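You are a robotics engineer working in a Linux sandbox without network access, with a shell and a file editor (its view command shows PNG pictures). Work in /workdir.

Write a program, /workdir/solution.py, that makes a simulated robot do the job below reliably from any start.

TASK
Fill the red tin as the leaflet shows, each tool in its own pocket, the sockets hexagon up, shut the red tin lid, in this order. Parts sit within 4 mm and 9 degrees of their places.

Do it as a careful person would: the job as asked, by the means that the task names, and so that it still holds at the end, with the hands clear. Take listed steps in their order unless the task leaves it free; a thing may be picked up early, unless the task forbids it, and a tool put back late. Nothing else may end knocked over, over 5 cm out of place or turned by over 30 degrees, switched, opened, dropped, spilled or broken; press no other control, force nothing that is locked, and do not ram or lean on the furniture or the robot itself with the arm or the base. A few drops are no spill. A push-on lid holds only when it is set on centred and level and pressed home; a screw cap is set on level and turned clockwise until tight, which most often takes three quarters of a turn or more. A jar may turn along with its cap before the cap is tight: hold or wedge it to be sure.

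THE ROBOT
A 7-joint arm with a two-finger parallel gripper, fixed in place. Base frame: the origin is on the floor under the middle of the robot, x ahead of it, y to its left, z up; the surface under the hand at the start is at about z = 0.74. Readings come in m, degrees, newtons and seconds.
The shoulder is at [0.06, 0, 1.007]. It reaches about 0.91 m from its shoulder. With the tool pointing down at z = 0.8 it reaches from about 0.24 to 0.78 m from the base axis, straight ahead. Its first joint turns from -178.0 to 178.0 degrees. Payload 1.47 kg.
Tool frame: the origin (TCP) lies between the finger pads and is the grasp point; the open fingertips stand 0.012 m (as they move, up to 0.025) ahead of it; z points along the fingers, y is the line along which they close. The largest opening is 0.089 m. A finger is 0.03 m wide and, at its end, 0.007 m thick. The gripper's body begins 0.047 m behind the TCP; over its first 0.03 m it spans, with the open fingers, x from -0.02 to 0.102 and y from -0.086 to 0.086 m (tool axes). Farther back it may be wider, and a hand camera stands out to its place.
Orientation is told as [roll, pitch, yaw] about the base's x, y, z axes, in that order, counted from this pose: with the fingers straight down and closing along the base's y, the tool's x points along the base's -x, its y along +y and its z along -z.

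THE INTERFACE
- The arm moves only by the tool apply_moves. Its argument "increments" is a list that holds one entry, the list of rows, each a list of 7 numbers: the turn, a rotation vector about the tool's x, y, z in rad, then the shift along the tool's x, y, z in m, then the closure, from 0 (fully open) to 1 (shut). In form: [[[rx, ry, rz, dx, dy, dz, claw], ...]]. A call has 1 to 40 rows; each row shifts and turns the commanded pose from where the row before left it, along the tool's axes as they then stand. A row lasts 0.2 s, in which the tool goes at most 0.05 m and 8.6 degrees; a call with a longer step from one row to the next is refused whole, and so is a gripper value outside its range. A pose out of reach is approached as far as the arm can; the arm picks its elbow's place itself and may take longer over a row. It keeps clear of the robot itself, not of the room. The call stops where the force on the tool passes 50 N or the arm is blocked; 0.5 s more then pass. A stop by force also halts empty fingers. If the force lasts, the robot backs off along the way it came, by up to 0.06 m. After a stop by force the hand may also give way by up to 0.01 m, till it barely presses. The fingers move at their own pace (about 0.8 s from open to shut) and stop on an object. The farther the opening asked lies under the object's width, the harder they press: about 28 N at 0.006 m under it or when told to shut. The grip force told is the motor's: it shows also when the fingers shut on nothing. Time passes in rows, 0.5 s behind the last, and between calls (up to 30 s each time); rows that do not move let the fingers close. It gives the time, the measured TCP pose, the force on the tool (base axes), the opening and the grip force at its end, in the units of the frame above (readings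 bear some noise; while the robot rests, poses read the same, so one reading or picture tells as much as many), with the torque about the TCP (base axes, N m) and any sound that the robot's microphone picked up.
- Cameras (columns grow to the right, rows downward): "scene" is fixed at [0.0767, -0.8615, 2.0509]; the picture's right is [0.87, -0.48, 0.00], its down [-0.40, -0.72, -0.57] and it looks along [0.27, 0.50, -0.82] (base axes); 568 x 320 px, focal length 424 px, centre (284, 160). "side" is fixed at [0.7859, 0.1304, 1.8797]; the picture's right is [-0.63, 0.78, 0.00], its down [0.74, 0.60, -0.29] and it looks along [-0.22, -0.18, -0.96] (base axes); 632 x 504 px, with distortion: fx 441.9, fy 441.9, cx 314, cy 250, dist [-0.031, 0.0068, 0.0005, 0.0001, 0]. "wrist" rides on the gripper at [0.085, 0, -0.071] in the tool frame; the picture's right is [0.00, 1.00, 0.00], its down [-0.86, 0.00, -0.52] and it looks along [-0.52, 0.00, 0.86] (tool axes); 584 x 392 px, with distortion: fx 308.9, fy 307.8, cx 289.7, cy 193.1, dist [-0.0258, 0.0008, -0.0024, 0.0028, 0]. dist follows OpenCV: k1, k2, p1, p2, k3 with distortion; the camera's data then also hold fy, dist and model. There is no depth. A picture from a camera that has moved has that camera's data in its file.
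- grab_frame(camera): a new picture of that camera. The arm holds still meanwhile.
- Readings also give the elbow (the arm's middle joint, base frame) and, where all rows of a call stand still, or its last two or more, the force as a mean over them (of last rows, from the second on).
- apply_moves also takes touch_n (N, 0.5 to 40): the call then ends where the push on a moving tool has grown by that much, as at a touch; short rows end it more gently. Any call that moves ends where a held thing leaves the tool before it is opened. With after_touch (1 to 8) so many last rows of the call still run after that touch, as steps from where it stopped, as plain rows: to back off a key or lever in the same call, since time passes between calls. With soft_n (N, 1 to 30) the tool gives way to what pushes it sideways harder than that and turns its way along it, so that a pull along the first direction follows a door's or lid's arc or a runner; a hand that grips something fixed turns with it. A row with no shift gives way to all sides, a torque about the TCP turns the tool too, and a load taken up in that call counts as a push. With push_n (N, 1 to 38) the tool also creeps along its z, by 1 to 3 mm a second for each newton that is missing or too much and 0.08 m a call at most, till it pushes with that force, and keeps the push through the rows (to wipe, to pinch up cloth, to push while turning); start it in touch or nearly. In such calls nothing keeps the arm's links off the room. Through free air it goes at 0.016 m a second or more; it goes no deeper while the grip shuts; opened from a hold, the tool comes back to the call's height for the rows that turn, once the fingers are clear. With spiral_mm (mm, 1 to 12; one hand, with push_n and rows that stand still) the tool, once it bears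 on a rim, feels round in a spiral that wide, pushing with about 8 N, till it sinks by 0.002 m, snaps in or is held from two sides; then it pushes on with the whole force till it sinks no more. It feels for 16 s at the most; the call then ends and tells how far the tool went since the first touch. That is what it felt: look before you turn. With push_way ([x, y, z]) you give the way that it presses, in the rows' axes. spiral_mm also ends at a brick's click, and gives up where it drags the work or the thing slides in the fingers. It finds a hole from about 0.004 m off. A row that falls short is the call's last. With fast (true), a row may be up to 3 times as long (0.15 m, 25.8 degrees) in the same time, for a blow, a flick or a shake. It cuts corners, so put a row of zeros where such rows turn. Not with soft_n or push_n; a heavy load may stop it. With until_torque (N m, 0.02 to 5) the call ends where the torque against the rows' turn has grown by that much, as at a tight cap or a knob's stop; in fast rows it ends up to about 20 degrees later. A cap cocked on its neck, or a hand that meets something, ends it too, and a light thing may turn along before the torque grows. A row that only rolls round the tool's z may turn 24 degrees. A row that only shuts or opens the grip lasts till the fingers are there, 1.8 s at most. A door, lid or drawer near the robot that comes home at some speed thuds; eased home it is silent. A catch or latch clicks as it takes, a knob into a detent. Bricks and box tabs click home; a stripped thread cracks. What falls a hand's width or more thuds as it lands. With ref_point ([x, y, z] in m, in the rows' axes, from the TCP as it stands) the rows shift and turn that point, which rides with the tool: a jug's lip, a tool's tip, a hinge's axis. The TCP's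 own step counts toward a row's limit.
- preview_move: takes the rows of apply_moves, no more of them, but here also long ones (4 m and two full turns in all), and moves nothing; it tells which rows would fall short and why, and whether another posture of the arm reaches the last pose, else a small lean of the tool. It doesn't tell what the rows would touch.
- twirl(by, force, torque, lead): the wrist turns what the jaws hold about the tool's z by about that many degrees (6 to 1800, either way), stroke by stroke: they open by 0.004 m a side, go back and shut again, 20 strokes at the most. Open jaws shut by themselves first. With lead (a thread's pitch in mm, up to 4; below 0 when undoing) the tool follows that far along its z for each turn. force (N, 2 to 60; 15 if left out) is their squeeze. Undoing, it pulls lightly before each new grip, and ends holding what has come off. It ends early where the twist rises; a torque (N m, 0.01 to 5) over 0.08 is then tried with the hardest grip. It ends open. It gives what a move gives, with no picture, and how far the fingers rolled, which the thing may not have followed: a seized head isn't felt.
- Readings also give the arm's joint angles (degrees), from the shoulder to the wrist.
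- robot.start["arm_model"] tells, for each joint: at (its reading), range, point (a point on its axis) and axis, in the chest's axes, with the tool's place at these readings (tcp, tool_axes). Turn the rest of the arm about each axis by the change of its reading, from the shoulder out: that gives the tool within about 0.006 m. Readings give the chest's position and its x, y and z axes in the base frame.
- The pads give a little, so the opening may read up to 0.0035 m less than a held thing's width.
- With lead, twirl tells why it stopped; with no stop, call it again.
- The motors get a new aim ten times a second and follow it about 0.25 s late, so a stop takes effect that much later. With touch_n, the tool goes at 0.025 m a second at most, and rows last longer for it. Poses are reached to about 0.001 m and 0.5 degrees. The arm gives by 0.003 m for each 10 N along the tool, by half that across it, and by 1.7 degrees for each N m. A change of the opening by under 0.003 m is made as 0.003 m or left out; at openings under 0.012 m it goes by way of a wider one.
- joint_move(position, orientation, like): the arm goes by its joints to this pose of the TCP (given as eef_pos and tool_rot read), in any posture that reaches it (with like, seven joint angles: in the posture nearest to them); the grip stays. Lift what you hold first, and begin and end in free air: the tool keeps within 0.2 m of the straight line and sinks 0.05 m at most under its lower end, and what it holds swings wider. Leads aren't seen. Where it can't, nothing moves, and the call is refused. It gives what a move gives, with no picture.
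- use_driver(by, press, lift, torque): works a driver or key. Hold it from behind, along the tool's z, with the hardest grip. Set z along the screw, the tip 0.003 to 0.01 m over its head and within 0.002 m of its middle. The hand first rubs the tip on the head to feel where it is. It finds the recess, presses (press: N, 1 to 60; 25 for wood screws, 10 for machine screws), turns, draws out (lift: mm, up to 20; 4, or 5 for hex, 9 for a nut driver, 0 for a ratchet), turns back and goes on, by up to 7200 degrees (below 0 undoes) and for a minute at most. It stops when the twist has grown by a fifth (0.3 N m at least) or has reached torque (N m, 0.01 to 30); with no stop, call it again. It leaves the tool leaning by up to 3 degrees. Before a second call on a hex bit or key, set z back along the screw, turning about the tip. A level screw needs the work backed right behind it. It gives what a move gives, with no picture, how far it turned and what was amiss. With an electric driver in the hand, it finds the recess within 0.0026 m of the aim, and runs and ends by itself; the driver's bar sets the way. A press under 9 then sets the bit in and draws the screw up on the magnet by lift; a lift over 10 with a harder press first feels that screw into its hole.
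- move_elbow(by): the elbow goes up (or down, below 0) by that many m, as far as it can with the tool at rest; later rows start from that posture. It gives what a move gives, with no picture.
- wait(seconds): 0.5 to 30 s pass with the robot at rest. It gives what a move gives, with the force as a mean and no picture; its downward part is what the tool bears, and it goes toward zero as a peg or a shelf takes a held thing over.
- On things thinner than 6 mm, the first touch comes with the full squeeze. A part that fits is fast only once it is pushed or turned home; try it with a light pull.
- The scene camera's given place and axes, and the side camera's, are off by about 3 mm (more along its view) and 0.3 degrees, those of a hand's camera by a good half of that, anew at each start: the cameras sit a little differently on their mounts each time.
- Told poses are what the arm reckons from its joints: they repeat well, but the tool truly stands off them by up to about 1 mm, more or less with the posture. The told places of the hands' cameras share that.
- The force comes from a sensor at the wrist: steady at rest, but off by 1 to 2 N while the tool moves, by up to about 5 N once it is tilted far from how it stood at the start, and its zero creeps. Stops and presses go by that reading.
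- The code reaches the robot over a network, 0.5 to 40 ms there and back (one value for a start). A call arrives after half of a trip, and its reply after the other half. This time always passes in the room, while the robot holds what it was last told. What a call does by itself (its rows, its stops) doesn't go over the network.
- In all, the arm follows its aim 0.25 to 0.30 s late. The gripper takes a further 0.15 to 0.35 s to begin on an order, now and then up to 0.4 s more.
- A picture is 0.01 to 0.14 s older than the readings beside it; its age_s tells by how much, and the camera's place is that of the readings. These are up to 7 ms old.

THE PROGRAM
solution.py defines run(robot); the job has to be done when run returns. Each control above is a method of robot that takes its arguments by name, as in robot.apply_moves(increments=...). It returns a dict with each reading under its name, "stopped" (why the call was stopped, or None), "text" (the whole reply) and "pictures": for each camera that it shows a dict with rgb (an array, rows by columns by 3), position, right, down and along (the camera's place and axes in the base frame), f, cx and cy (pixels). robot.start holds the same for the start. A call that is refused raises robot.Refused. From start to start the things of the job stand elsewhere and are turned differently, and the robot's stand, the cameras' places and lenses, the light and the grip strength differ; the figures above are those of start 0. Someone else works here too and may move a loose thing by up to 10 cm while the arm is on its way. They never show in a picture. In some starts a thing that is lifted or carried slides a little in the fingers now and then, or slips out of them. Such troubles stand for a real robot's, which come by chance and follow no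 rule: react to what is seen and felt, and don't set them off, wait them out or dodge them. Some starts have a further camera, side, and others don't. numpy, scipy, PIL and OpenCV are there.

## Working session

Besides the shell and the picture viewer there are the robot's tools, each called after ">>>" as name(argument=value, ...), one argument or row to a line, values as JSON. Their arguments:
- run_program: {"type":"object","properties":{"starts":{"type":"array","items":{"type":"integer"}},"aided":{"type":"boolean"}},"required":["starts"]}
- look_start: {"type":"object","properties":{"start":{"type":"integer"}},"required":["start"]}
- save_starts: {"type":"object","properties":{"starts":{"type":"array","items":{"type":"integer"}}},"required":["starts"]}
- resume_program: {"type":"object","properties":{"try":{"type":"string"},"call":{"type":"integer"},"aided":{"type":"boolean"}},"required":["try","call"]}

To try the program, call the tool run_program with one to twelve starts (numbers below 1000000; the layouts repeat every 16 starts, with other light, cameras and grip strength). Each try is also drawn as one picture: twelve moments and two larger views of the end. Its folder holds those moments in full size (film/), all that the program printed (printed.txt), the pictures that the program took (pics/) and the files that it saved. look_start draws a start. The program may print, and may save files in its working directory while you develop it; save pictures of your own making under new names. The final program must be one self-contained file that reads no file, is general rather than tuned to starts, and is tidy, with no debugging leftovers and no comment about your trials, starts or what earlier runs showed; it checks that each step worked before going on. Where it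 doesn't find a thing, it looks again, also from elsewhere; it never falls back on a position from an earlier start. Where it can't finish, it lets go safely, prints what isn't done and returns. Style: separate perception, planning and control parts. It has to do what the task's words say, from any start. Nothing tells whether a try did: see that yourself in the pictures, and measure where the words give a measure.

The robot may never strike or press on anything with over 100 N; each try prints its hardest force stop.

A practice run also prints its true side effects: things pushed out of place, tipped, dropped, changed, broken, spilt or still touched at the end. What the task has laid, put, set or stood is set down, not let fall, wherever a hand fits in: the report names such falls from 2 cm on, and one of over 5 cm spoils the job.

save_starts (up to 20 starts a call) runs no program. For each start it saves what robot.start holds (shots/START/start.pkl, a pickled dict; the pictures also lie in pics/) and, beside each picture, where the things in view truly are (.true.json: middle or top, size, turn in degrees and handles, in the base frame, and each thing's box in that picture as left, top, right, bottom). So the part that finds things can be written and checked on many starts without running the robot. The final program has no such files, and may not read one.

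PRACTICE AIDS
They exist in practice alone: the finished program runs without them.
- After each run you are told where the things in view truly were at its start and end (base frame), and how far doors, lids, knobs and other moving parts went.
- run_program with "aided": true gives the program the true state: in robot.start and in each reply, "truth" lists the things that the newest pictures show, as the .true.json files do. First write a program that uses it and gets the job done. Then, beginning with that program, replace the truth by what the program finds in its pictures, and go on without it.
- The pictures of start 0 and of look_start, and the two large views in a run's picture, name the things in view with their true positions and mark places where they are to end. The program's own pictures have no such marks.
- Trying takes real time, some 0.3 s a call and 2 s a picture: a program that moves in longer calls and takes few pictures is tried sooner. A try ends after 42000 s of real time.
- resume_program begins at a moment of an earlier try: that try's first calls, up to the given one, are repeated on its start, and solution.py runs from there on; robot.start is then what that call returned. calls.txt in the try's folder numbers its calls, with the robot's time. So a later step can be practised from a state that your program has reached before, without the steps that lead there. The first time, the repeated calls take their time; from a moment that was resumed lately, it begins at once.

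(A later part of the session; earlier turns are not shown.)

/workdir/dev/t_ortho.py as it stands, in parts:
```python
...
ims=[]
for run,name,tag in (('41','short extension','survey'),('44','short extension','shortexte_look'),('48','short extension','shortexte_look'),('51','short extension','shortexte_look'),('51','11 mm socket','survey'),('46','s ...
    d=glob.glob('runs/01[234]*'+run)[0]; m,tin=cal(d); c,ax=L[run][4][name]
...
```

```bash
cd /workdir; grep '^##' runs/015_start53/log.txt | cut -c4-190 | sed 's/ mm socket/s/g; s/  */ /g' | head -150
```

```text
calibrate mount [-1. -0. 0.6 0.9 -1.8 -1.8] tin [ 555. -131.5 769.2] misfit 0.08 
feel_foam 0.7686306184391236 
calibrate mount [-1. -0.4 1.2 0.6 -1.7 -1.6] tin [ 555. -131.5 768.6] misfit 0.09 
survey 19 loose, 19 missing, rough: long exte[ 12 -294]; large rat[ 25 -199]; small rat[ 14 -252]; short ext[ 1 -419]; 22 mm soc[192 248]; 12 mm soc[118 390]; 19 mm soc[-127 224]; 1
study 3 views 11s [ 34.9 167.9 -2.3] ax [0.0, 0.0, 1.0] | true 11s e [-0.1 0.4 -0.7] yaw 178.0 tilt 0 14.3/0.2 14.3/0.2 14.5/0.1 
study 3 views 17s [-147.2 167.5 -14.3] ax [0.0, 0.0, 1.0] | true 17s e [-0.2 -0. -0.7] yaw 173.0 tilt 0 21.5/0.1 19.3/1.5 20.7/0.4 
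study 3 views 15s [ 82. 183. -2.3] ax [0.0, 0.0, 1.0] | true 15s e [ 0. 0.5 -0.7] yaw 34.0 tilt 0 18.6/0.2 17.8/0.7 19.2/0.1 
study 3 views 19s [-127.2 223.9 -14.3] ax [0.0, 0.0, 1.0] | true 19s e [-0.2 0.3 -0.7] yaw 122.0 tilt 0 23.9/0.1 21.5/0.8 23.3/0.5 
study 3 views 22s [192.1 246.8 -2.3] ax [0.0, 0.0, 1.0] | true 22s e [ 0.1 0.2 -0.7] yaw -102.0 tilt 0 27.4/0.2 25.4/1.2 27.6/0.3 
study 3 views 13s [-24. 255. -2.3] ax [0.0, 0.0, 1.0] | true 13s e [ 0. 0.4 -0.7] yaw -173.0 tilt 0 16.4/0.2 15.6/0.8 16.4/0.1 
study 3 views 10s [-55.8 266.9 -2.3] ax [0.0, 0.0, 1.0] | true 10s e [ 0.2 0.4 -0.7] yaw -90.0 tilt 0 13.3/0.1 12.3/0.2 13.1/0.1 
study 3 views 14s [-128.1 307.5 -14.3] ax [0.0, 0.0, 1.0] | true 14s e [-0.1 -0.1 -0.7] yaw 33.0 tilt 0 17.6/0.1 15.8/1.0 17.6/0.2 
study 4 views 12s [117.9 389.6 -20.8] ax [0.03, 1.0, 0.0] | true 12s e [-0.1 0.1 -1.1] yaw -1.0 tilt 90 
plan_step VIA 12s pick [-91. 0. 0.] place [-90. -0. 0.] w 17.8 o 29.8 goal [ 70. 300. -8.4] 
confirm 12s [117.9 389.6 -20.8] ax [0.03, 1.0, 0.0] | true 12s e [-0.1 0.1 -1.1] yaw -1.0 tilt 90 
lower short -0.6 
study 4 views 12s [ 71.1 300.5 -8.7] ax [0.02, 1.0, 0.0] | true 12s e [ 0.1 -0. -1.1] yaw 0.0 tilt 90 
plan_step VIA 12s pick [-91. -38. 0.] place [-90. 52. -0.] w 17.9 o 29.9 goal [ 70. 300. -2.3] 
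confirm 12s [ 71.1 300.5 -8.7] ax [0.02, 1.0, 0.0] | true 12s e [ 0.1 -0. -1.1] yaw 0.0 tilt 90 
lower short 0.8 
study 3 views 12s [ 69.9 298.9 -2.3] ax [0.0, 0.0, 1.0] | true 12s e [-0.1 0.3 -0.7] yaw -31.0 tilt 0 15.4/0.1 15.6/0.6 15.6/0.1 
plan_step SEAT 22s pick [-90. 0. 0.] place [-90. 0. 0.] w 29.8 o 41.8 goal [ 57.9 119.7 3. ] 
confirm 22s [191.8 247.6 -2.3] ax [0.0, 0.0, 1.0] | true 22s e [-0.2 1.1 -0.7] yaw -102.0 tilt 0 27.0/0.5 
relocate_tin [0. 0. 0.] 
lower short -0.5 
in_its_seat checkseat 22s [ 57.9 119.7 3. ] ax [0.0, 0.0, 1.0] | true 22s e [-0.1 0.2 -0.4] yaw -102.0 tilt 0 
plan_step SEAT 19s pick [90. 0. 0.] place [90. 0. 0.] w 26.2 o 38.2 goal [57.9 81.9 3. ] 
confirm REFUTED 19s [-127.2 223.9 -14.3] ax [0.0, 0.0, 1.0] | true 17s e [19.8 56.3 -0.7] yaw 173.0 tilt 0 23.3/0.5 
SETBACK 19mmsocke the tool is no longer where it was seen call 185 pic 62 ['pick_up', 'put_away', '_put2', 'fill']
study 3 views NOTHING at [-127.2 223.9 -14.3] 
survey 18 loose, 18 missing, rough: long exte[ 12 -294]; large rat[ 25 -199]; small rat[ 14 -252]; short ext[ 1 -419]; red bit[137 335]; red bit[137 275]; red bit[137 245]; red bit[1
study 3 views 19s [-195.2 261. -14.3] ax [0.0, 0.0, 1.0] | true 19s e [-0.2 0.5 -0.7] yaw 124.0 tilt 0 23.4/0.5 21.4/1.1 23.2/0.5 
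plan_step SEAT 19s pick [-90. 0. 0.] place [-90. 0. 0.] w 26.2 o 38.2 goal [57.9 81.9 3. ] 
confirm 19s [-195.1 260.8 -14.3] ax [0.0, 0.0, 1.0] | true 19s e [-0.1 0.3 -0.7] yaw 124.0 tilt 0 24.1/0.2 
relocate_tin [0. 0. 0.] 
lower short -0.4 
in_its_seat checkseat 19s [57.9 81.9 3. ] ax [0.0, 0.0, 1.0] | true 19s e [-1.1 -0.6 -0.4] yaw 123.0 tilt 0 
plan_step SEAT 17s pick [90. 0. 0.] place [90. 0. 0.] w 23.8 o 35.8 goal [57.9 47.2 3. ] 
confirm 17s [-147.4 168.1 -14.3] ax [0.0, 0.0, 1.0] | true 17s e [-0.4 0.5 -0.7] yaw 173.0 tilt 0 21.5/0.1 
relocate_tin [-0.2 0.2 -0.1] 
lower short -0.3 
in_its_seat checkseat 17s [57.9 47.2 3. ] ax [0.0, 0.0, 1.0] | true 17s e [-0.1 -0.3 -0.4] yaw 173.0 tilt 0 
plan_step SEAT 15s pick [90. 0. 0.] place [90. 0. 0.] w 21.5 o 33.5 goal [57.9 14.9 3. ] 
confirm 15s [ 81.6 182.9 -2.3] ax [0.0, 0.0, 1.0] | true 15s e [-0.4 0.3 -0.7] yaw 34.0 tilt 0 19.2/0.1 
relocate_tin [-0.2 0. 0. ] 
lower short -0.4 
in_its_seat checkseat 15s [57.9 14.9 3. ] ax [0.0, 0.0, 1.0] | true 15s e [-1.1 0.4 -0.4] yaw 33.0 tilt 0 
plan_step SEAT 14s pick [-90. 0. 0.] place [-90. 0. 0.] w 20.2 o 32.2 goal [ 57.9 -15.6 3. ] 
confirm 14s [-128.2 307.3 -14.3] ax [0.0, 0.0, 1.0] | true 14s e [-0.2 -0.2 -0.7] yaw 33.0 tilt 0 18.1/0.1 
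relocate_tin [ 0.2 -0.1 0.2] 
lower short -0.8 
in_its_seat checkseat 14s [ 57.9 -15.6 3. ] ax [0.0, 0.0, 1.0] | true 14s e [-1.1 -0.1 -0.4] yaw 33.0 tilt 0 
plan_step SEAT 13s pick [165. 0. 0.] place [90. 0. 0.] w 18.9 o 30.9 goal [ 57.9 -44.8 3. ] 
confirm 13s [-24.2 254.7 -2.3] ax [0.0, 0.0, 1.0] | true 13s e [-0.2 0.2 -0.7] yaw -173.0 tilt 0 16.2/0.4 
relocate_tin [-0.4 0.2 -0.5] 
lower short 0.1 
in_its_seat checkseat 13s [ 57.9 -44.8 3. ] ax [0.0, 0.0, 1.0] | true 13s e [-0.1 -0.3 -0.4] yaw 112.0 tilt 0 
plan_step SEAT 12s pick [90. 0. 0.] place [90. 0. 0.] w 17.9 o 29.9 goal [ 57.9 -72.9 3. ] 
confirm 12s [ 69.5 298.8 -2.3] ax [0.0, 0.0, 1.0] | true 12s e [-0.5 0.3 -0.7] yaw -31.0 tilt 0 15.5/0.1 
relocate_tin [-0.4 0. -0.6] 
lower short 0.1 
in_its_seat checkseat 12s [ 57.9 -72.9 3. ] ax [0.0, 0.0, 1.0] | true 12s e [-0.1 0.6 -0.4] yaw -31.0 tilt 0 
plan_step SEAT 11s pick [90. 0. 0.] place [90. 0. 0.] w 17.1 o 29.1 goal [ 57.9 -100.1 3. ] 
confirm 11s [ 34.6 167.8 -2.3] ax [0.0, 0.0, 1.0] | true 11s e [-0.4 0.2 -0.7] yaw 178.0 tilt 0 14.5/0.1 
relocate_tin [-0.3 0.1 -0.5] 
lower short 0.1 
in_its_seat checkseat 11s [ 57.9 -100.1 3. ] ax [0.0, 0.0, 1.0] | true 11s e [-0.1 -0.6 -0.4] yaw 178.0 tilt 0 
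plan_step SEAT 10s pick [90. 0. 0.] place [90. 0. 0.] w 16.3 o 28.3 goal [ 57.9 -126.4 3. ] 
confirm 10s [-56.4 266.8 -2.3] ax [0.0, 0.0, 1.0] | true 10s e [-0.4 0.3 -0.7] yaw -90.0 tilt 0 13.5/0.1 
relocate_tin [-0.5 0.3 -0.8] 
lower short 0.2 
in_its_seat checkseat 10s [ 57.9 -126.4 3. ] ax [0.0, 0.0, 1.0] | true 10s e [-1. 0.1 -0.4] yaw -90.0 tilt 0 
study 3 views red bit [136.5 184.4 -0.3] ax [0.0, 0.0, 1.0] | true blue bit e [-0.5 -0.1 -0.7] yaw -90.0 tilt 0 
study 3 views red bit [136.8 214.8 -0.3] ax [0.0, 0.0, 1.0] | true red bit e [-0.2 0.3 -0.7] yaw -90.0 tilt 0 
study 3 views red bit [136.7 244.8 -0.3] ax [0.0, 0.0, 1.0] | true green bit e [-0.3 0.3 -0.7] yaw -90.0 tilt 0 
study 3 views red bit [136.7 274.8 -0.3] ax [0.0, 0.0, 1.0] | true orange bit e [-0.3 0.3 -0.7] yaw -90.0 tilt 0 
study 3 views red bit [136.8 305. -0.3] ax [0.0, 0.0, 1.0] | true white bit e [-0.2 0.4 -0.7] yaw -90.0 tilt 0 
study 3 views red bit [136.8 334.8 -0.3] ax [0.0, 0.0, 1.0] | true yellow bit e [-0.1 0.3 -0.7] yaw -90.0 tilt 0 
plan_step SEAT red bit pick [-180. 0. 0.] place [-180. 0. 0.] w 6.8 o 18.8 goal [ 16. -78. 5.] 
confirm red bit [136.8 214.8 -0.3] ax [0.0, 0.0, 1.0] | true red bit e [-0.2 0.3 -0.7] yaw -90.0 tilt 0 
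relocate_tin [ 0.5 -1. -0.1] 
lower short -0.2 
in_its_seat checkseat red bit [ 16. -78. 5.] ax [0.0, 0.0, 1.0] | true red bit e [ 0. 0.5 -0.4] yaw -90.0 tilt 0 
plan_step SEAT yellow bit pick [90. 0. 0.] place [90. 0. 0.] w 6.8 o 18.8 goal [ 16. -102. 5.] 
confirm red bit [136.8 334.8 -0.3] ax [0.0, 0.0, 1.0] | true yellow bit e [-0.1 0.3 -0.7] yaw -90.0 tilt 0 
relocate_tin [-0.2 -0.2 -0.2] 
lower short 0.1 
in_its_seat checkseat yellow bit [ 16. -102. 5.] ax [0.0, 0.0, 1.0] | true yellow bit e [ 0. 0.5 -0.4] yaw -90.0 tilt 0 
plan_step SEAT green bit pick [-90. 0. 0.] place [-90. 0. 0.] w 6.8 o 18.8 goal [ 16. -126. 5.] 
confirm red bit [136.7 244.8 -0.3] ax [0.0, 0.0, 1.0] | true green bit e [-0.3 0.3 -0.7] yaw -90.0 tilt 0 
relocate_tin [-0.2 -0.4 -0.2] 
lower short -0.1 
in_its_seat checkseat green bit [ 16. -126. 5.] ax [0.0, 0.0, 1.0] | true green bit e [ 0.1 0.5 -0.4] yaw -90.0 tilt 0 
plan_step SEAT blue bit pick [-90. 0. 0.] place [-90. 0. 0.] w 6.8 o 18.8 goal [-16. -78. 5.] 
confirm red bit [136.5 184.4 -0.3] ax [0.0, 0.0, 1.0] | true blue bit e [-0.5 -0.1 -0.7] yaw -90.0 tilt 0 
relocate_tin [-0. -0.3 0.2] 
lower short 9.1 
lower short -0.8 
in_its_seat checkseat blue bit [-16. -78. 5.] ax [0.0, 0.0, 1.0] | true blue bit e [ 0. -0.5 -0.4] yaw -90.0 tilt 0 
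plan_step SEAT orange bit pick [90. 0. 0.] place [90. 0. 0.] w 6.8 o 18.8 goal [ -16. -102. 5.] 
confirm red bit [136.7 274.8 -0.3] ax [0.0, 0.0, 1.0] | true orange bit e [-0.3 0.3 -0.7] yaw -90.0 tilt 0 
relocate_tin [-0.4 -0.2 0.1] 
lower short -0.7 
in_its_seat checkseat orange bit [ -16. -102. 5.] ax [0.0, 0.0, 1.0] | true orange bit e [ 0. 0.5 -0.4] yaw -90.0 tilt 0 
plan_step SEAT white bit pick [90. 0. 0.] place [90. 0. 0.] w 6.8 o 18.8 goal [ -16. -126. 5.] 
confirm red bit [136.8 305. -0.3] ax [0.0, 0.0, 1.0] | true white bit e [-0.2 0.4 -0.7] yaw -90.0 tilt 0 
relocate_tin [-0.7 -0.1 0.2] 
lower short -0.7 
in_its_seat checkseat white bit [ -16. -126. 5.] ax [0.0, 0.0, 1.0] | true white bit e [ 0.1 0.5 -0.4] yaw -90.0 tilt 0 
study 4 views large ratchet [ 25. -200.1 -5.5] ax [1.0, 0.0, -0.0] | true large ratchet e [-1. 0.3 -7.8] yaw 0.0 tilt 0 
plan_step SEAT large ratchet pick [-180. -0. 0.] place [90. -0. 0.] w 15.0 o 27.0 goal [13.9 42.5 -1. ] 
confirm large ratchet [ 25. -200.1 -5.5] ax [1.0, 0.0, -0.0] | true large ratchet e [-1. 0.3 -7.8] yaw 0.0 tilt 0 
relocate_tin [-0.2 0.7 -0.7] 
lower short 0.2 
in_its_seat checkseat large ratchet [13.9 42.5 -1. ] ax [0.0, -1.0, 0.0] | true large ratchet e [-1.1 -0. -7.4] yaw -90.0 tilt 0 
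study 4 views small ratchet [ 14.2 -252.2 -4.6] ax [1.0, 0.0, 0.0] | true small ratchet e [ 0.3 0.3 -8. ] yaw 0.0 tilt 0 
plan_step SEAT small ratchet pick [-180. 0. 0.] place [-90. 0. 0.] w 12.0 o 24.0 goal [-20. 63.6 -1. ] 
confirm small ratchet [ 14.2 -252.2 -4.6] ax [1.0, 0.0, 0.0] | true small ratchet e [ 0.3 0.3 -8. ] yaw 0.0 tilt 0 
relocate_tin [ 0.3 -0.1 0.1] 
lower short 0.2 
in_its_seat NOTSEATED checkseat small ratchet [-20. 63.6 -1. ] ax [-0.0, 1.0, 0.0] | true small ratchet e [-0. 1.1 -8.4] yaw 90.0 tilt 0 
survey 3 loose, 3 missing, rough: long exte[ 12 -294]; short ext[ 1 -419]; small rat[-20 65] (6s)
study 4 views small ratchet [-19.6 64.2 -1.6] ax [0.0, 1.0, -0.02] | true small ratchet e [ 0.4 1.6 -9. ] yaw 90.0 tilt 0 
plan_step SEAT small ratchet pick [90. 1. 0.] place [90. 0. 0.] w 12.0 o 24.0 goal [-20. 63.6 -1. ] 
confirm small ratchet [-19.6 64.2 -1.6] ax [0.0, 1.0, -0.02] | true small ratchet e [ 0.4 1.6 -9. ] yaw 90.0 tilt 0 
relocate_tin [-0.1 0.2 -0.2] 
lower short 6.8 
lower short 1.2 
in_its_seat NOTSEATED checkseat small ratchet [-20. 63.6 -1. ] ax [-0.0, 1.0, 0.0] | true small ratchet e [-0. 0.1 -8.4] yaw 90.0 tilt 0 
survey 3 loose, 3 missing, rough: long exte[ 12 -294]; short ext[ 1 -419]; small rat[-19 64] (6s)
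study 4 views small ratchet [-20.1 64.5 -1.3] ax [0.0, 1.0, -0.01] | true small ratchet e [-0.1 1. -8.7] yaw 90.0 tilt 0 
plan_step SEAT small ratchet pick [90. 1. 0.] place [90. 0. 0.] w 12.0 o 24.0 goal [-20. 63.6 -1. ] 
confirm small ratchet [-20.1 64.5 -1.3] ax [0.0, 1.0, -0.01] | true small ratchet e [-0.1 1. -8.7] yaw 90.0 tilt 0 
relocate_tin [ 0. 0.2 -0.2] 
lower short 0.2 
in_its_seat NOTSEATED checkseat small ratchet [-20. 63.6 -1. ] ax [-0.0, 1.0, 0.0] | true small ratchet e [-0. 0.1 -8.4] yaw 90.0 tilt 0 
survey 3 loose, 3 missing, rough: long exte[ 12 -294]; short ext[ 1 -419]; small rat[-19 64] (6s)
study 4 views small ratchet [-19.9 64.5 -1.6] ax [0.0, 1.0, -0.03] | true small ratchet e [ 0.2 0.9 -9. ] yaw 90.0 tilt 0 
plan_step SEAT small ratchet pick [90. 2. 0.] place [90. 0. 0.] w 12.0 o 24.0 goal [-20. 63.6 -1. ] 
confirm small ratchet [-19.9 64.5 -1.6] ax [0.0, 1.0, -0.03] | true small ratchet e [ 0.2 0.9 -9. ] yaw 90.0 tilt 0 
relocate_tin [-0.2 0.2 -0.2] 
lower short 1.1 
in_its_seat NOTSEATED checkseat small ratchet [-20. 63.6 -1. ] ax [-0.0, 1.0, 0.0] | true small ratchet e [-1. 0.1 -8.4] yaw 90.0 tilt 0 
survey 3 loose, 3 missing, rough: long exte[ 12 -294]; short ext[ 1 -419]; small rat[-19 64] (6s)
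study 4 views small ratchet [-19.8 64.3 -1.6] ax [0.0, 1.0, -0.02] | true small ratchet e [-0.7 0.8 -8.9] yaw 90.0 tilt 0 
plan_step SEAT small ratchet pick [90. 1. 0.] place [90. 0. 0.] w 12.0 o 24.0 goal [-20. 63.6 -1. ] 
confirm small ratchet [-19.8 64.3 -1.6] ax [0.0, 1.0, -0.02] | true small ratchet e [-0.7 0.8 -8.9] yaw 90.0 tilt 0 
relocate_tin [-0.2 0.2 -0.3] 
lower short 0.7 
in_its_seat NOTSEATED checkseat small ratchet [-20. 63.6 -1. ] ax [-0.0, 1.0, 0.0] | true small ratchet e [-0. 1.1 -8.4] yaw 90.0 tilt 0 
```

```bash
cd /workdir && cat > dev/an.sh <<'E'
#!/bin/sh
# anomalies of runs
for d in "$@"; do echo "== $d"; grep '^##' $d/log.txt | cut -c4- | sed 's/ mm socket/s/g; s/  */ /g; s/\[ /[/g' | python3 -c "
import sys,re
last=None;n=0
for l in sys.stdin:
    bad=any(w in l for w in ('SETBACK','NOTHING','NOPLAN','NOTSEATED','REFUTED','END','False','None')) or re.match(r'lower short ([2-9]|\d\d)',l) or (l.startswith('survey') and last)
    if l.startswith('survey'): last=1; l=l[:110]+'\n'
    if bad:
        n+=1
        if n<${MAXL:-25} or 'END' in l: print(l.rstrip()[:170])
"; done
E
chmod +x dev/an.sh; grep '^##' runs/015_start52/log.txt | cut -c4-190 | sed 's/ mm socket/s/g; s/  */ /g' | grep -v "^relocate\|^confirm [0-9r]\|small ratchet\|^lower short -*[01]\.\|^in_its_seat check" | cut -c1-170 | head -70
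```

```text
calibrate mount [-0.1 0.1 -2.9 -0.4 -0.2 -3.6] tin [ 605.7 -182. 770.3] misfit 0.05 
feel_foam 0.7698306184391236 
calibrate mount [-0.1 -0.2 -2.5 -0.7 -0.1 -3.5] tin [ 605.7 -182. 769.8] misfit 0.07 
survey 19 loose, 19 missing, rough: large rat[ 25 -200]; small rat[ 13 -252]; long exte[-173 -252]; 19 mm soc[-30 391]; 22 mm soc[177 268]; short ext[ -71 -394]; 15 mm so
study 3 views 15s [171.1 171.2 -3.7] ax [0.0, 0.0, 1.0] | true 15s e [ 0.8 0.2 -0.9] yaw -169.0 tilt 0 19.0/0.8 19.8/1.7 19.0/0.1 
study 3 views 10s [ 11. 178.2 -2.3] ax [0.0, 0.0, 1.0] | true 11s e [0.7 0.2 0.5] yaw -103.0 tilt 0 14.6/0.1 14.4/0.2 14.6/0.1 
study 3 views 11s [ 54.1 230. -2.3] ax [0.0, 0.0, 1.0] | true 12s e [ 0.7 -0.1 0.5] yaw 79.0 tilt 0 15.6/0.1 15.2/0.8 15.6/0.1 
study 3 views 17s [-112. 239.7 -14.3] ax [0.0, 0.0, 1.0] | true 17s e [ 0.6 -0.4 0.5] yaw 153.0 tilt 0 21.4/0.2 18.4/2.8 21.0/0.1 
study 3 views 22s [177. 268.4 -2.3] ax [0.0, 0.0, 1.0] | true 22s e [0.6 0.4 0.5] yaw -90.0 tilt 0 27.5/0.1 24.9/0.9 27.3/0.5 
study 3 views 10s [-97.9 308.1 -10.6] ax [-0.16, 0.22, -0.96] | true 10s e [-1.2 3. -7.8] yaw 6.0 tilt 0 
study 3 views 13s [-130.1 326.1 -14.3] ax [0.0, 0.0, 1.0] | true 13s e [0.5 0. 0.5] yaw -125.0 tilt 0 16.4/0.1 13.6/2.3 16.4/0.1 
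study 4 views 19s [-29.7 391.1 -16.7] ax [0.02, 1.0, -0.0] | true 19s e [0.9 0. 0.2] yaw 179.0 tilt 90 
study 3 views 14s [-106.2 408.5 -14.3] ax [0.0, 0.0, 1.0] | true 14s e [0.4 0.5 0.5] yaw 171.0 tilt 0 17.9/0.1 15.9/2.0 17.7/0.1 
plan_step VIA 10s pick [-41. -14. 4.] place [90. 60. -0.] w 16.3 o 28.3 goal [-50. 300. -9.2] 
confirm REFUTED 10s [-97.9 308.1 -10.6] ax [-0.16, 0.22, -0.96] | true 10s e [-1.2 3. -7.8] yaw 6.0 tilt 0 
SETBACK 22mmsocke the tool is no longer where it was seen call 115 pic 48 ['pick_up', 'put_away', '_put2', 'fill']
study 3 views 19s [-111.2 303.1 -11.9] ax [0.23, 0.25, 0.94] | true 10s e [-14.5 -2. -9.1] yaw 6.0 tilt 0 22.3/1.1 22.7/1.1 22.5/1.0 
plan_step VIA 19s pick [-91. -30. -0.] place [-75. 60. 0.] w 26.2 o 38.2 goal [-30. 400. -14.3] 
study 3 views 19s [-29.9 399.7 -14.3] ax [0.0, 0.0, 1.0] | true 19s e [0.7 0.6 0.5] yaw 154.0 tilt 0 23.6/0.1 21.6/0.9 23.8/0.1 
plan_step SEAT 22s pick [-180. 6. 0.] place [105. 6. 0.] w 29.8 o 41.8 goal [ 57.9 119.7 3. ] 
plan_step SEAT 19s pick [-90. 0. 0.] place [-90. 0. 0.] w 26.2 o 38.2 goal [57.9 81.9 3. ] 
plan_step SEAT 17s pick [90. 0. 0.] place [90. 0. 0.] w 23.8 o 35.8 goal [57.9 47.2 3. ] 
plan_step NOPLAN 15s [171.1 171.2 -3.7] ax [0.0, 0.0, 1.0] | true 15s e [ 0.8 0.2 -0.9] yaw -169.0 tilt 0 
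plan_step SEAT 14s pick [-90. 0. 0.] place [-90. 0. 0.] w 20.2 o 32.2 goal [ 57.9 -15.6 3. ] 
plan_step SEAT 13s pick [135. 0. 0.] place [90. 0. 0.] w 18.9 o 30.9 goal [ 57.9 -44.8 3. ] 
plan_step SEAT 12s pick [90. 0. 0.] place [90. 0. 0.] w 17.9 o 29.9 goal [ 57.9 -72.9 3. ] 
plan_step SEAT 11s pick [105. 0. 0.] place [90. 0. 0.] w 17.1 o 29.1 goal [ 57.9 -100.1 3. ] 
plan_step SEAT 10s pick [-133. -20. -0.] place [-90. 0. 0.] w 16.3 o 28.3 goal [ 57.9 -126.4 3. ] 
SETBACK 10mmsocke the fingers met something on their way to the tool call 291 pic 84 ['pick_up', 'put_away', '_put2', 'fill']
study 3 views red bit [-96.8 308.4 5.8] ax [-0.36, 0.52, -0.78] | true 10s e [-0.1 3.3 8.7] yaw 7.0 tilt 0 
survey 13 loose, 12 missing, rough: large rat[ 25 -200]; small rat[ 13 -252]; long exte[-173 -252]; short ext[ -71 -394]; red bit[137 335]; red bit[137 245]; red bit[137 
survey 13 loose, 12 missing, rough: large rat[ 25 -200]; small rat[ 13 -252]; long exte[-173 -252]; short ext[ -71 -394]; red bit[137 335]; red bit[137 245]; red bit[137 
survey 13 loose, 12 missing, rough: large rat[ 25 -200]; small rat[ 13 -252]; long exte[-173 -252]; short ext[ -71 -394]; red bit[137 335]; red bit[137 245]; red bit[137 
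survey 14 loose, 12 missing, rough: large rat[ 25 -200]; small rat[ 13 -252]; long exte[-173 -252]; short ext[ -71 -394]; red bit[137 335]; red bit[137 245]; red bit[137 
study 4 views red bit [147.1 166.3 -14.1] ax [-0.98, -0.17, -0.0] | true blue bit e [ 10.7 -18.7 -13.3] yaw -90.0 tilt 0 
study 4 views red bit [143.5 181.8 0.1] ax [0.9, -0.42, 0.14] | true blue bit e [ 7.2 -3.2 0.9] yaw -90.0 tilt 0 
study 3 views red bit [137.1 215.1 -0.3] ax [0.0, 0.0, 1.0] | true red bit e [0.7 0.1 0.5] yaw -90.0 tilt 0 
study 3 views red bit [136.9 245. -0.3] ax [0.0, 0.0, 1.0] | true green bit e [0.5 0. 0.5] yaw -90.0 tilt 0 
study 3 views red bit [137.1 275.1 -0.3] ax [0.0, 0.0, 1.0] | true orange bit e [0.7 0.1 0.5] yaw -90.0 tilt 0 
study 3 views red bit [-100.2 302.6 -2.3] ax [0.0, 0.0, 1.0] | true 10s e [-3.6 -2.5 0.5] yaw 7.0 tilt 0 
study 3 views red bit [137.2 305.3 -0.3] ax [0.0, 0.0, 1.0] | true white bit e [0.8 0.3 0.5] yaw -90.0 tilt 0 
study 3 views red bit [137.1 335.2 -0.3] ax [0.0, 0.0, 1.0] | true yellow bit e [0.8 0.2 0.5] yaw -90.0 tilt 0 
plan_step SEAT red bit pick [-180. 0. 0.] place [-180. 0. 0.] w 6.8 o 18.8 goal [ 16. -78. 5.] 
plan_step SEAT yellow bit pick [90. 0. 0.] place [90. 0. 0.] w 6.8 o 18.8 goal [ 16. -102. 5.] 
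plan_step SEAT green bit pick [-90. 0. 0.] place [-90. 0. 0.] w 6.8 o 18.8 goal [ 16. -126. 5.] 
plan_step NOPLAN red bit [147.1 166.3 -14.1] ax [-0.98, -0.17, -0.0] | true blue bit e [ 10.7 -18.7 -13.3] yaw -90.0 tilt 0 
plan_step SEAT orange bit pick [-180. 0. 0.] place [-180. 0. 0.] w 6.8 o 18.8 goal [ -16. -102. 5.] 
plan_step SEAT white bit pick [90. 0. 0.] place [90. 0. 0.] w 6.8 o 18.8 goal [ -16. -126. 5.] 
study 4 views large ratchet [ 25.6 -199.7 -5.9] ax [1.0, -0.0, -0.0] | true large ratchet e [ 0.4 0.3 -7. ] yaw 0.0 tilt 0 
plan_step SEAT large ratchet pick [180. -0. 0.] place [90. -0. 0.] w 15.0 o 27.0 goal [13.9 42.5 -1. ] 
confirm large ratchet [ 25.6 -199.7 -5.9] ax [1.0, -0.0, -0.0] | true large ratchet e [ 0.4 0.3 -7. ] yaw 0.0 tilt 0 
lower short 5.2 
survey 8 loose, 6 missing, rough: long exte[-173 -252]; short ext[ -71 -394]; small rat[-20 64] (6s)
survey 8 loose, 6 missing, rough: long exte[-173 -252]; short ext[ -71 -394]; small rat[-19 64] (7s)
survey 8 loose, 6 missing, rough: long exte[-173 -252]; short ext[ -71 -394]; small rat[-19 64] (8s)
survey 8 loose, 6 missing, rough: long exte[-173 -252]; short ext[ -71 -394]; small rat[-19 64] (8s)
lower short 6.7 
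survey 9 loose, 6 missing, rough: long exte[-173 -252]; short ext[ -71 -394]; small rat[-19 64]; red bit[ 96 147] (7s)
lower short 6.5 
survey 9 loose, 6 missing, rough: long exte[-173 -252]; short ext[ -71 -394]; red bit[ 96 147]; small rat[-20 64] (7s)
survey 9 loose, 6 missing, rough: long exte[-173 -252]; short ext[ -71 -394]; red bit[ 96 147]; small rat[-19 64] (8s)
lower short 5.9 
survey 9 loose, 6 missing, rough: long exte[-173 -252]; short ext[ -71 -394]; red bit[ 96 147]; small rat[-19 64] (8s)
survey 9 loose, 6 missing, rough: long exte[-173 -252]; short ext[ -71 -394]; red bit[ 96 147]; small rat[-19 64] (8s)
lower short 6.6 
survey 9 loose, 6 missing, rough: long exte[-173 -252]; short ext[ -71 -394]; red bit[ 96 147]; small rat[-19 65] (8s)
survey 9 loose, 6 missing, rough: long exte[-173 -252]; short ext[ -71 -394]; red bit[ 96 147]; small rat[-19 64] (7s)
study 4 views long extension [-173.1 -251.3 -22.4] ax [0.44, -0.9, 0.03] | true long extension e [ 0.7 -1.3 0.5] yaw 116.0 tilt 1 
plan_step SEAT long extension pick [116. 1. -0.] place [-90. 0. 0.] w 11.2 o 23.2 goal [-51.9 59.8 -0.3] 
confirm long extension [-173.1 -251.3 -22.4] ax [0.44, -0.9, 0.03] | true long extension e [ 0.7 -1.3 0.5] yaw 116.0 tilt 1 
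```

```bash
cd /workdir && ls -la src dev runs | head -100 && wc -l src/*
```

```text
dev:
total 32860
drwxr-xr-x  2 agent agent     4096 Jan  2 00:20 .
drwxr-xr-x 10 agent agent     4096 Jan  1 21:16 ..
-rwxr-xr-x  1 agent agent      539 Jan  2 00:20 an.sh
-rw-r--r--  1 agent agent      549 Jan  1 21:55 anom.py
-rw-r--r--  1 agent agent     2807 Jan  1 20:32 ba.py
-rw-r--r--  1 agent agent     3819 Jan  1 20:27 base.py
-rwxr-xr-x  1 agent agent      162 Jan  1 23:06 build.sh
-rw-r--r--  1 agent agent     3720 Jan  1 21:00 cal.pkl
-rw-r--r--  1 agent agent     1432 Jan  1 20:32 cam.py
-rw-r--r--  1 agent agent     2139 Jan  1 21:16 exp1.py
-rw-r--r--  1 agent agent     5780 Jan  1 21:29 exp2.py
-rw-r--r--  1 agent agent     1438 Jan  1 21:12 exp3.py
-rw-r--r--  1 agent agent      889 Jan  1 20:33 fing.py
-rw-r--r--  1 agent agent      176 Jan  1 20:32 he0.npy
-rw-r--r--  1 agent agent     1668 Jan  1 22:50 lib.py
-rw-r--r--  1 agent agent      235 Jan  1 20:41 log.sh
-rw-r--r--  1 agent agent     1850 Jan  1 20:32 meas.py
-rw-r--r--  1 agent agent      747 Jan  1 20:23 mont.py
-rw-r--r--  1 agent agent 33480128 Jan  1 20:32 ortho.npy
-rw-r--r--  1 agent agent      976 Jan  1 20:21 show.py
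-rw-r--r--  1 agent agent     5352 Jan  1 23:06 spy.py
-rw-r--r--  1 agent agent      603 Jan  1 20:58 t_cal.py
-rw-r--r--  1 agent agent     2727 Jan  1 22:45 t_close.py
-rw-r--r--  1 agent agent     1546 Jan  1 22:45 t_det.py
-rw-r--r--  1 agent agent     2022 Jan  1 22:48 t_end.py
-rw-r--r--  1 agent agent      781 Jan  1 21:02 t_ev.py
-rw-r--r--  1 agent agent      755 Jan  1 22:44 t_fg.py
-rw-r--r--  1 agent agent      446 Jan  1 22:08 t_mask.py
-rw-r--r--  1 agent agent      866 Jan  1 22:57 t_ortho.py
-rw-r--r--  1 agent agent     2096 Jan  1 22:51 t_plan.py
-rw-r--r--  1 agent agent     1793 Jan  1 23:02 t_plan2.py
-rw-r--r--  1 agent agent     1315 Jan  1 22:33 t_prof.py
-rw-r--r--  1 agent agent      445 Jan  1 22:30 t_q.py
-rw-r--r--  1 agent agent      789 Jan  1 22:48 t_ridge.py
-rw-r--r--  1 agent agent     1117 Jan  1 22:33 t_rim.py
-rw-r--r--  1 agent agent      726 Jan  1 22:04 t_slide.py
-rw-r--r--  1 agent agent     1084 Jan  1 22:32 t_top.py
-rw-r--r--  1 agent agent      736 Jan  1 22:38 t_top2.py
-rw-r--r--  1 agent agent      295 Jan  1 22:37 t_w.py
-rw-r--r--  1 agent agent     1225 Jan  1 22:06 t_zoom.py

runs:
total 300
drwxr-xr-x 41 agent agent  4096 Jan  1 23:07 .
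drwxr-xr-x 10 agent agent  4096 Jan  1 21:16 ..
drwxr-xr-x  4 agent agent  4096 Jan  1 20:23 002_start0
drwxr-xr-x  4 agent agent  4096 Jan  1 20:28 003_start0
drwxr-xr-x  4 agent agent  4096 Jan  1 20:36 004_start0
drwxr-xr-x  4 agent agent  4096 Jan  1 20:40 005_start0
drwxr-xr-x  4 agent agent  4096 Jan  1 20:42 006_start0
drwxr-xr-x  4 agent agent  4096 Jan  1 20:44 007_start0
drwxr-xr-x  4 agent agent  4096 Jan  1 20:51 008_start16
drwxr-xr-x  4 agent agent  4096 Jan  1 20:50 008_start17
drwxr-xr-x  4 agent agent  4096 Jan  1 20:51 008_start18
drwxr-xr-x  4 agent agent  4096 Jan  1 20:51 008_start19
drwxr-xr-x  4 agent agent  4096 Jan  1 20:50 008_start20
drwxr-xr-x  4 agent agent  4096 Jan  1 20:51 008_start21
drwxr-xr-x  4 agent agent  4096 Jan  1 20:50 008_start22
drwxr-xr-x  4 agent agent  4096 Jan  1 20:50 008_start23
drwxr-xr-x  4 agent agent  4096 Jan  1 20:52 009_start24
drwxr-xr-x  4 agent agent  4096 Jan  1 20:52 009_start25
drwxr-xr-x  4 agent agent  4096 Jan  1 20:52 009_start26
drwxr-xr-x  4 agent agent  4096 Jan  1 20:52 009_start27
drwxr-xr-x  4 agent agent  4096 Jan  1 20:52 009_start28
drwxr-xr-x  4 agent agent  4096 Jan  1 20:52 009_start29
drwxr-xr-x  4 agent agent  4096 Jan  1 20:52 009_start30
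drwxr-xr-x  4 agent agent  4096 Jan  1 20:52 009_start31
drwxr-xr-x  4 agent agent  4096 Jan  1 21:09 010_start40
drwxr-xr-x  4 agent agent  4096 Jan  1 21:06 010_start43
drwxr-xr-x  4 agent agent  4096 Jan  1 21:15 011_start40
drwxr-xr-x  4 agent agent  4096 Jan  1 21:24 012_start40
drwxr-xr-x  4 agent agent  4096 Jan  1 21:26 012_start41
drwxr-xr-x  4 agent agent 12288 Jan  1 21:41 013_start42
drwxr-xr-x  4 agent agent  4096 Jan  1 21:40 013_start43
drwxr-xr-x  4 agent agent 12288 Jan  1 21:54 014_start44
drwxr-xr-x  4 agent agent 12288 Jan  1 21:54 014_start45
drwxr-xr-x  4 agent agent 12288 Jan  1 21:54 014_start46
drwxr-xr-x  4 agent agent 12288 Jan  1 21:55 014_start47
drwxr-xr-x  4 agent agent  4096 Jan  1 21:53 014_start48
drwxr-xr-x  4 agent agent 12288 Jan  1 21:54 014_start49
drwxr-xr-x  4 agent agent 12288 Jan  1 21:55 014_start50
drwxr-xr-x  4 agent agent 12288 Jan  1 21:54 014_start51
drwxr-xr-x  4 agent agent 36864 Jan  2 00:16 015_start52
drwxr-xr-x  4 agent agent 36864 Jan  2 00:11 015_start53

src:
total 120
drwxr-xr-x  2 agent agent  4096 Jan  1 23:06 .
drwxr-xr-x 10 agent agent  4096 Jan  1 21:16 ..
-rw-r--r--  1 agent agent  4493 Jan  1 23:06 a_geometry.py
-rw-r--r--  1 agent agent  6651 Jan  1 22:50 b_kit.py
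-rw-r--r--  1 agent agent  9222 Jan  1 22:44 c_views.py
-rw-r--r--  1 agent agent  8969 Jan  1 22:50 d_evidence.py
-rw-r--r--  1 agent agent 10229 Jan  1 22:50 e_parts.py
-rw-r--r--  1 agent agent  9145 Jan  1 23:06 f_details.py
-rw-r--r--  1 agent agent 21007 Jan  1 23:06 p_planning.py
-rw-r--r--  1 agent agent  4055 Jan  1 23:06 r_arm.py
-rw-r--r--  1 agent agent 14366 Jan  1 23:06 s_job.py
  144 src/a_geometry.py
  149 src/b_kit.py
  185 src/c_views.py
  169 src/d_evidence.py
  187 src/e_parts.py
  182 src/f_details.py
  368 src/p_planning.py
   94 src/r_arm.py
  292 src/s_job.py
   65 src/t_lid.py
 1835 total
```

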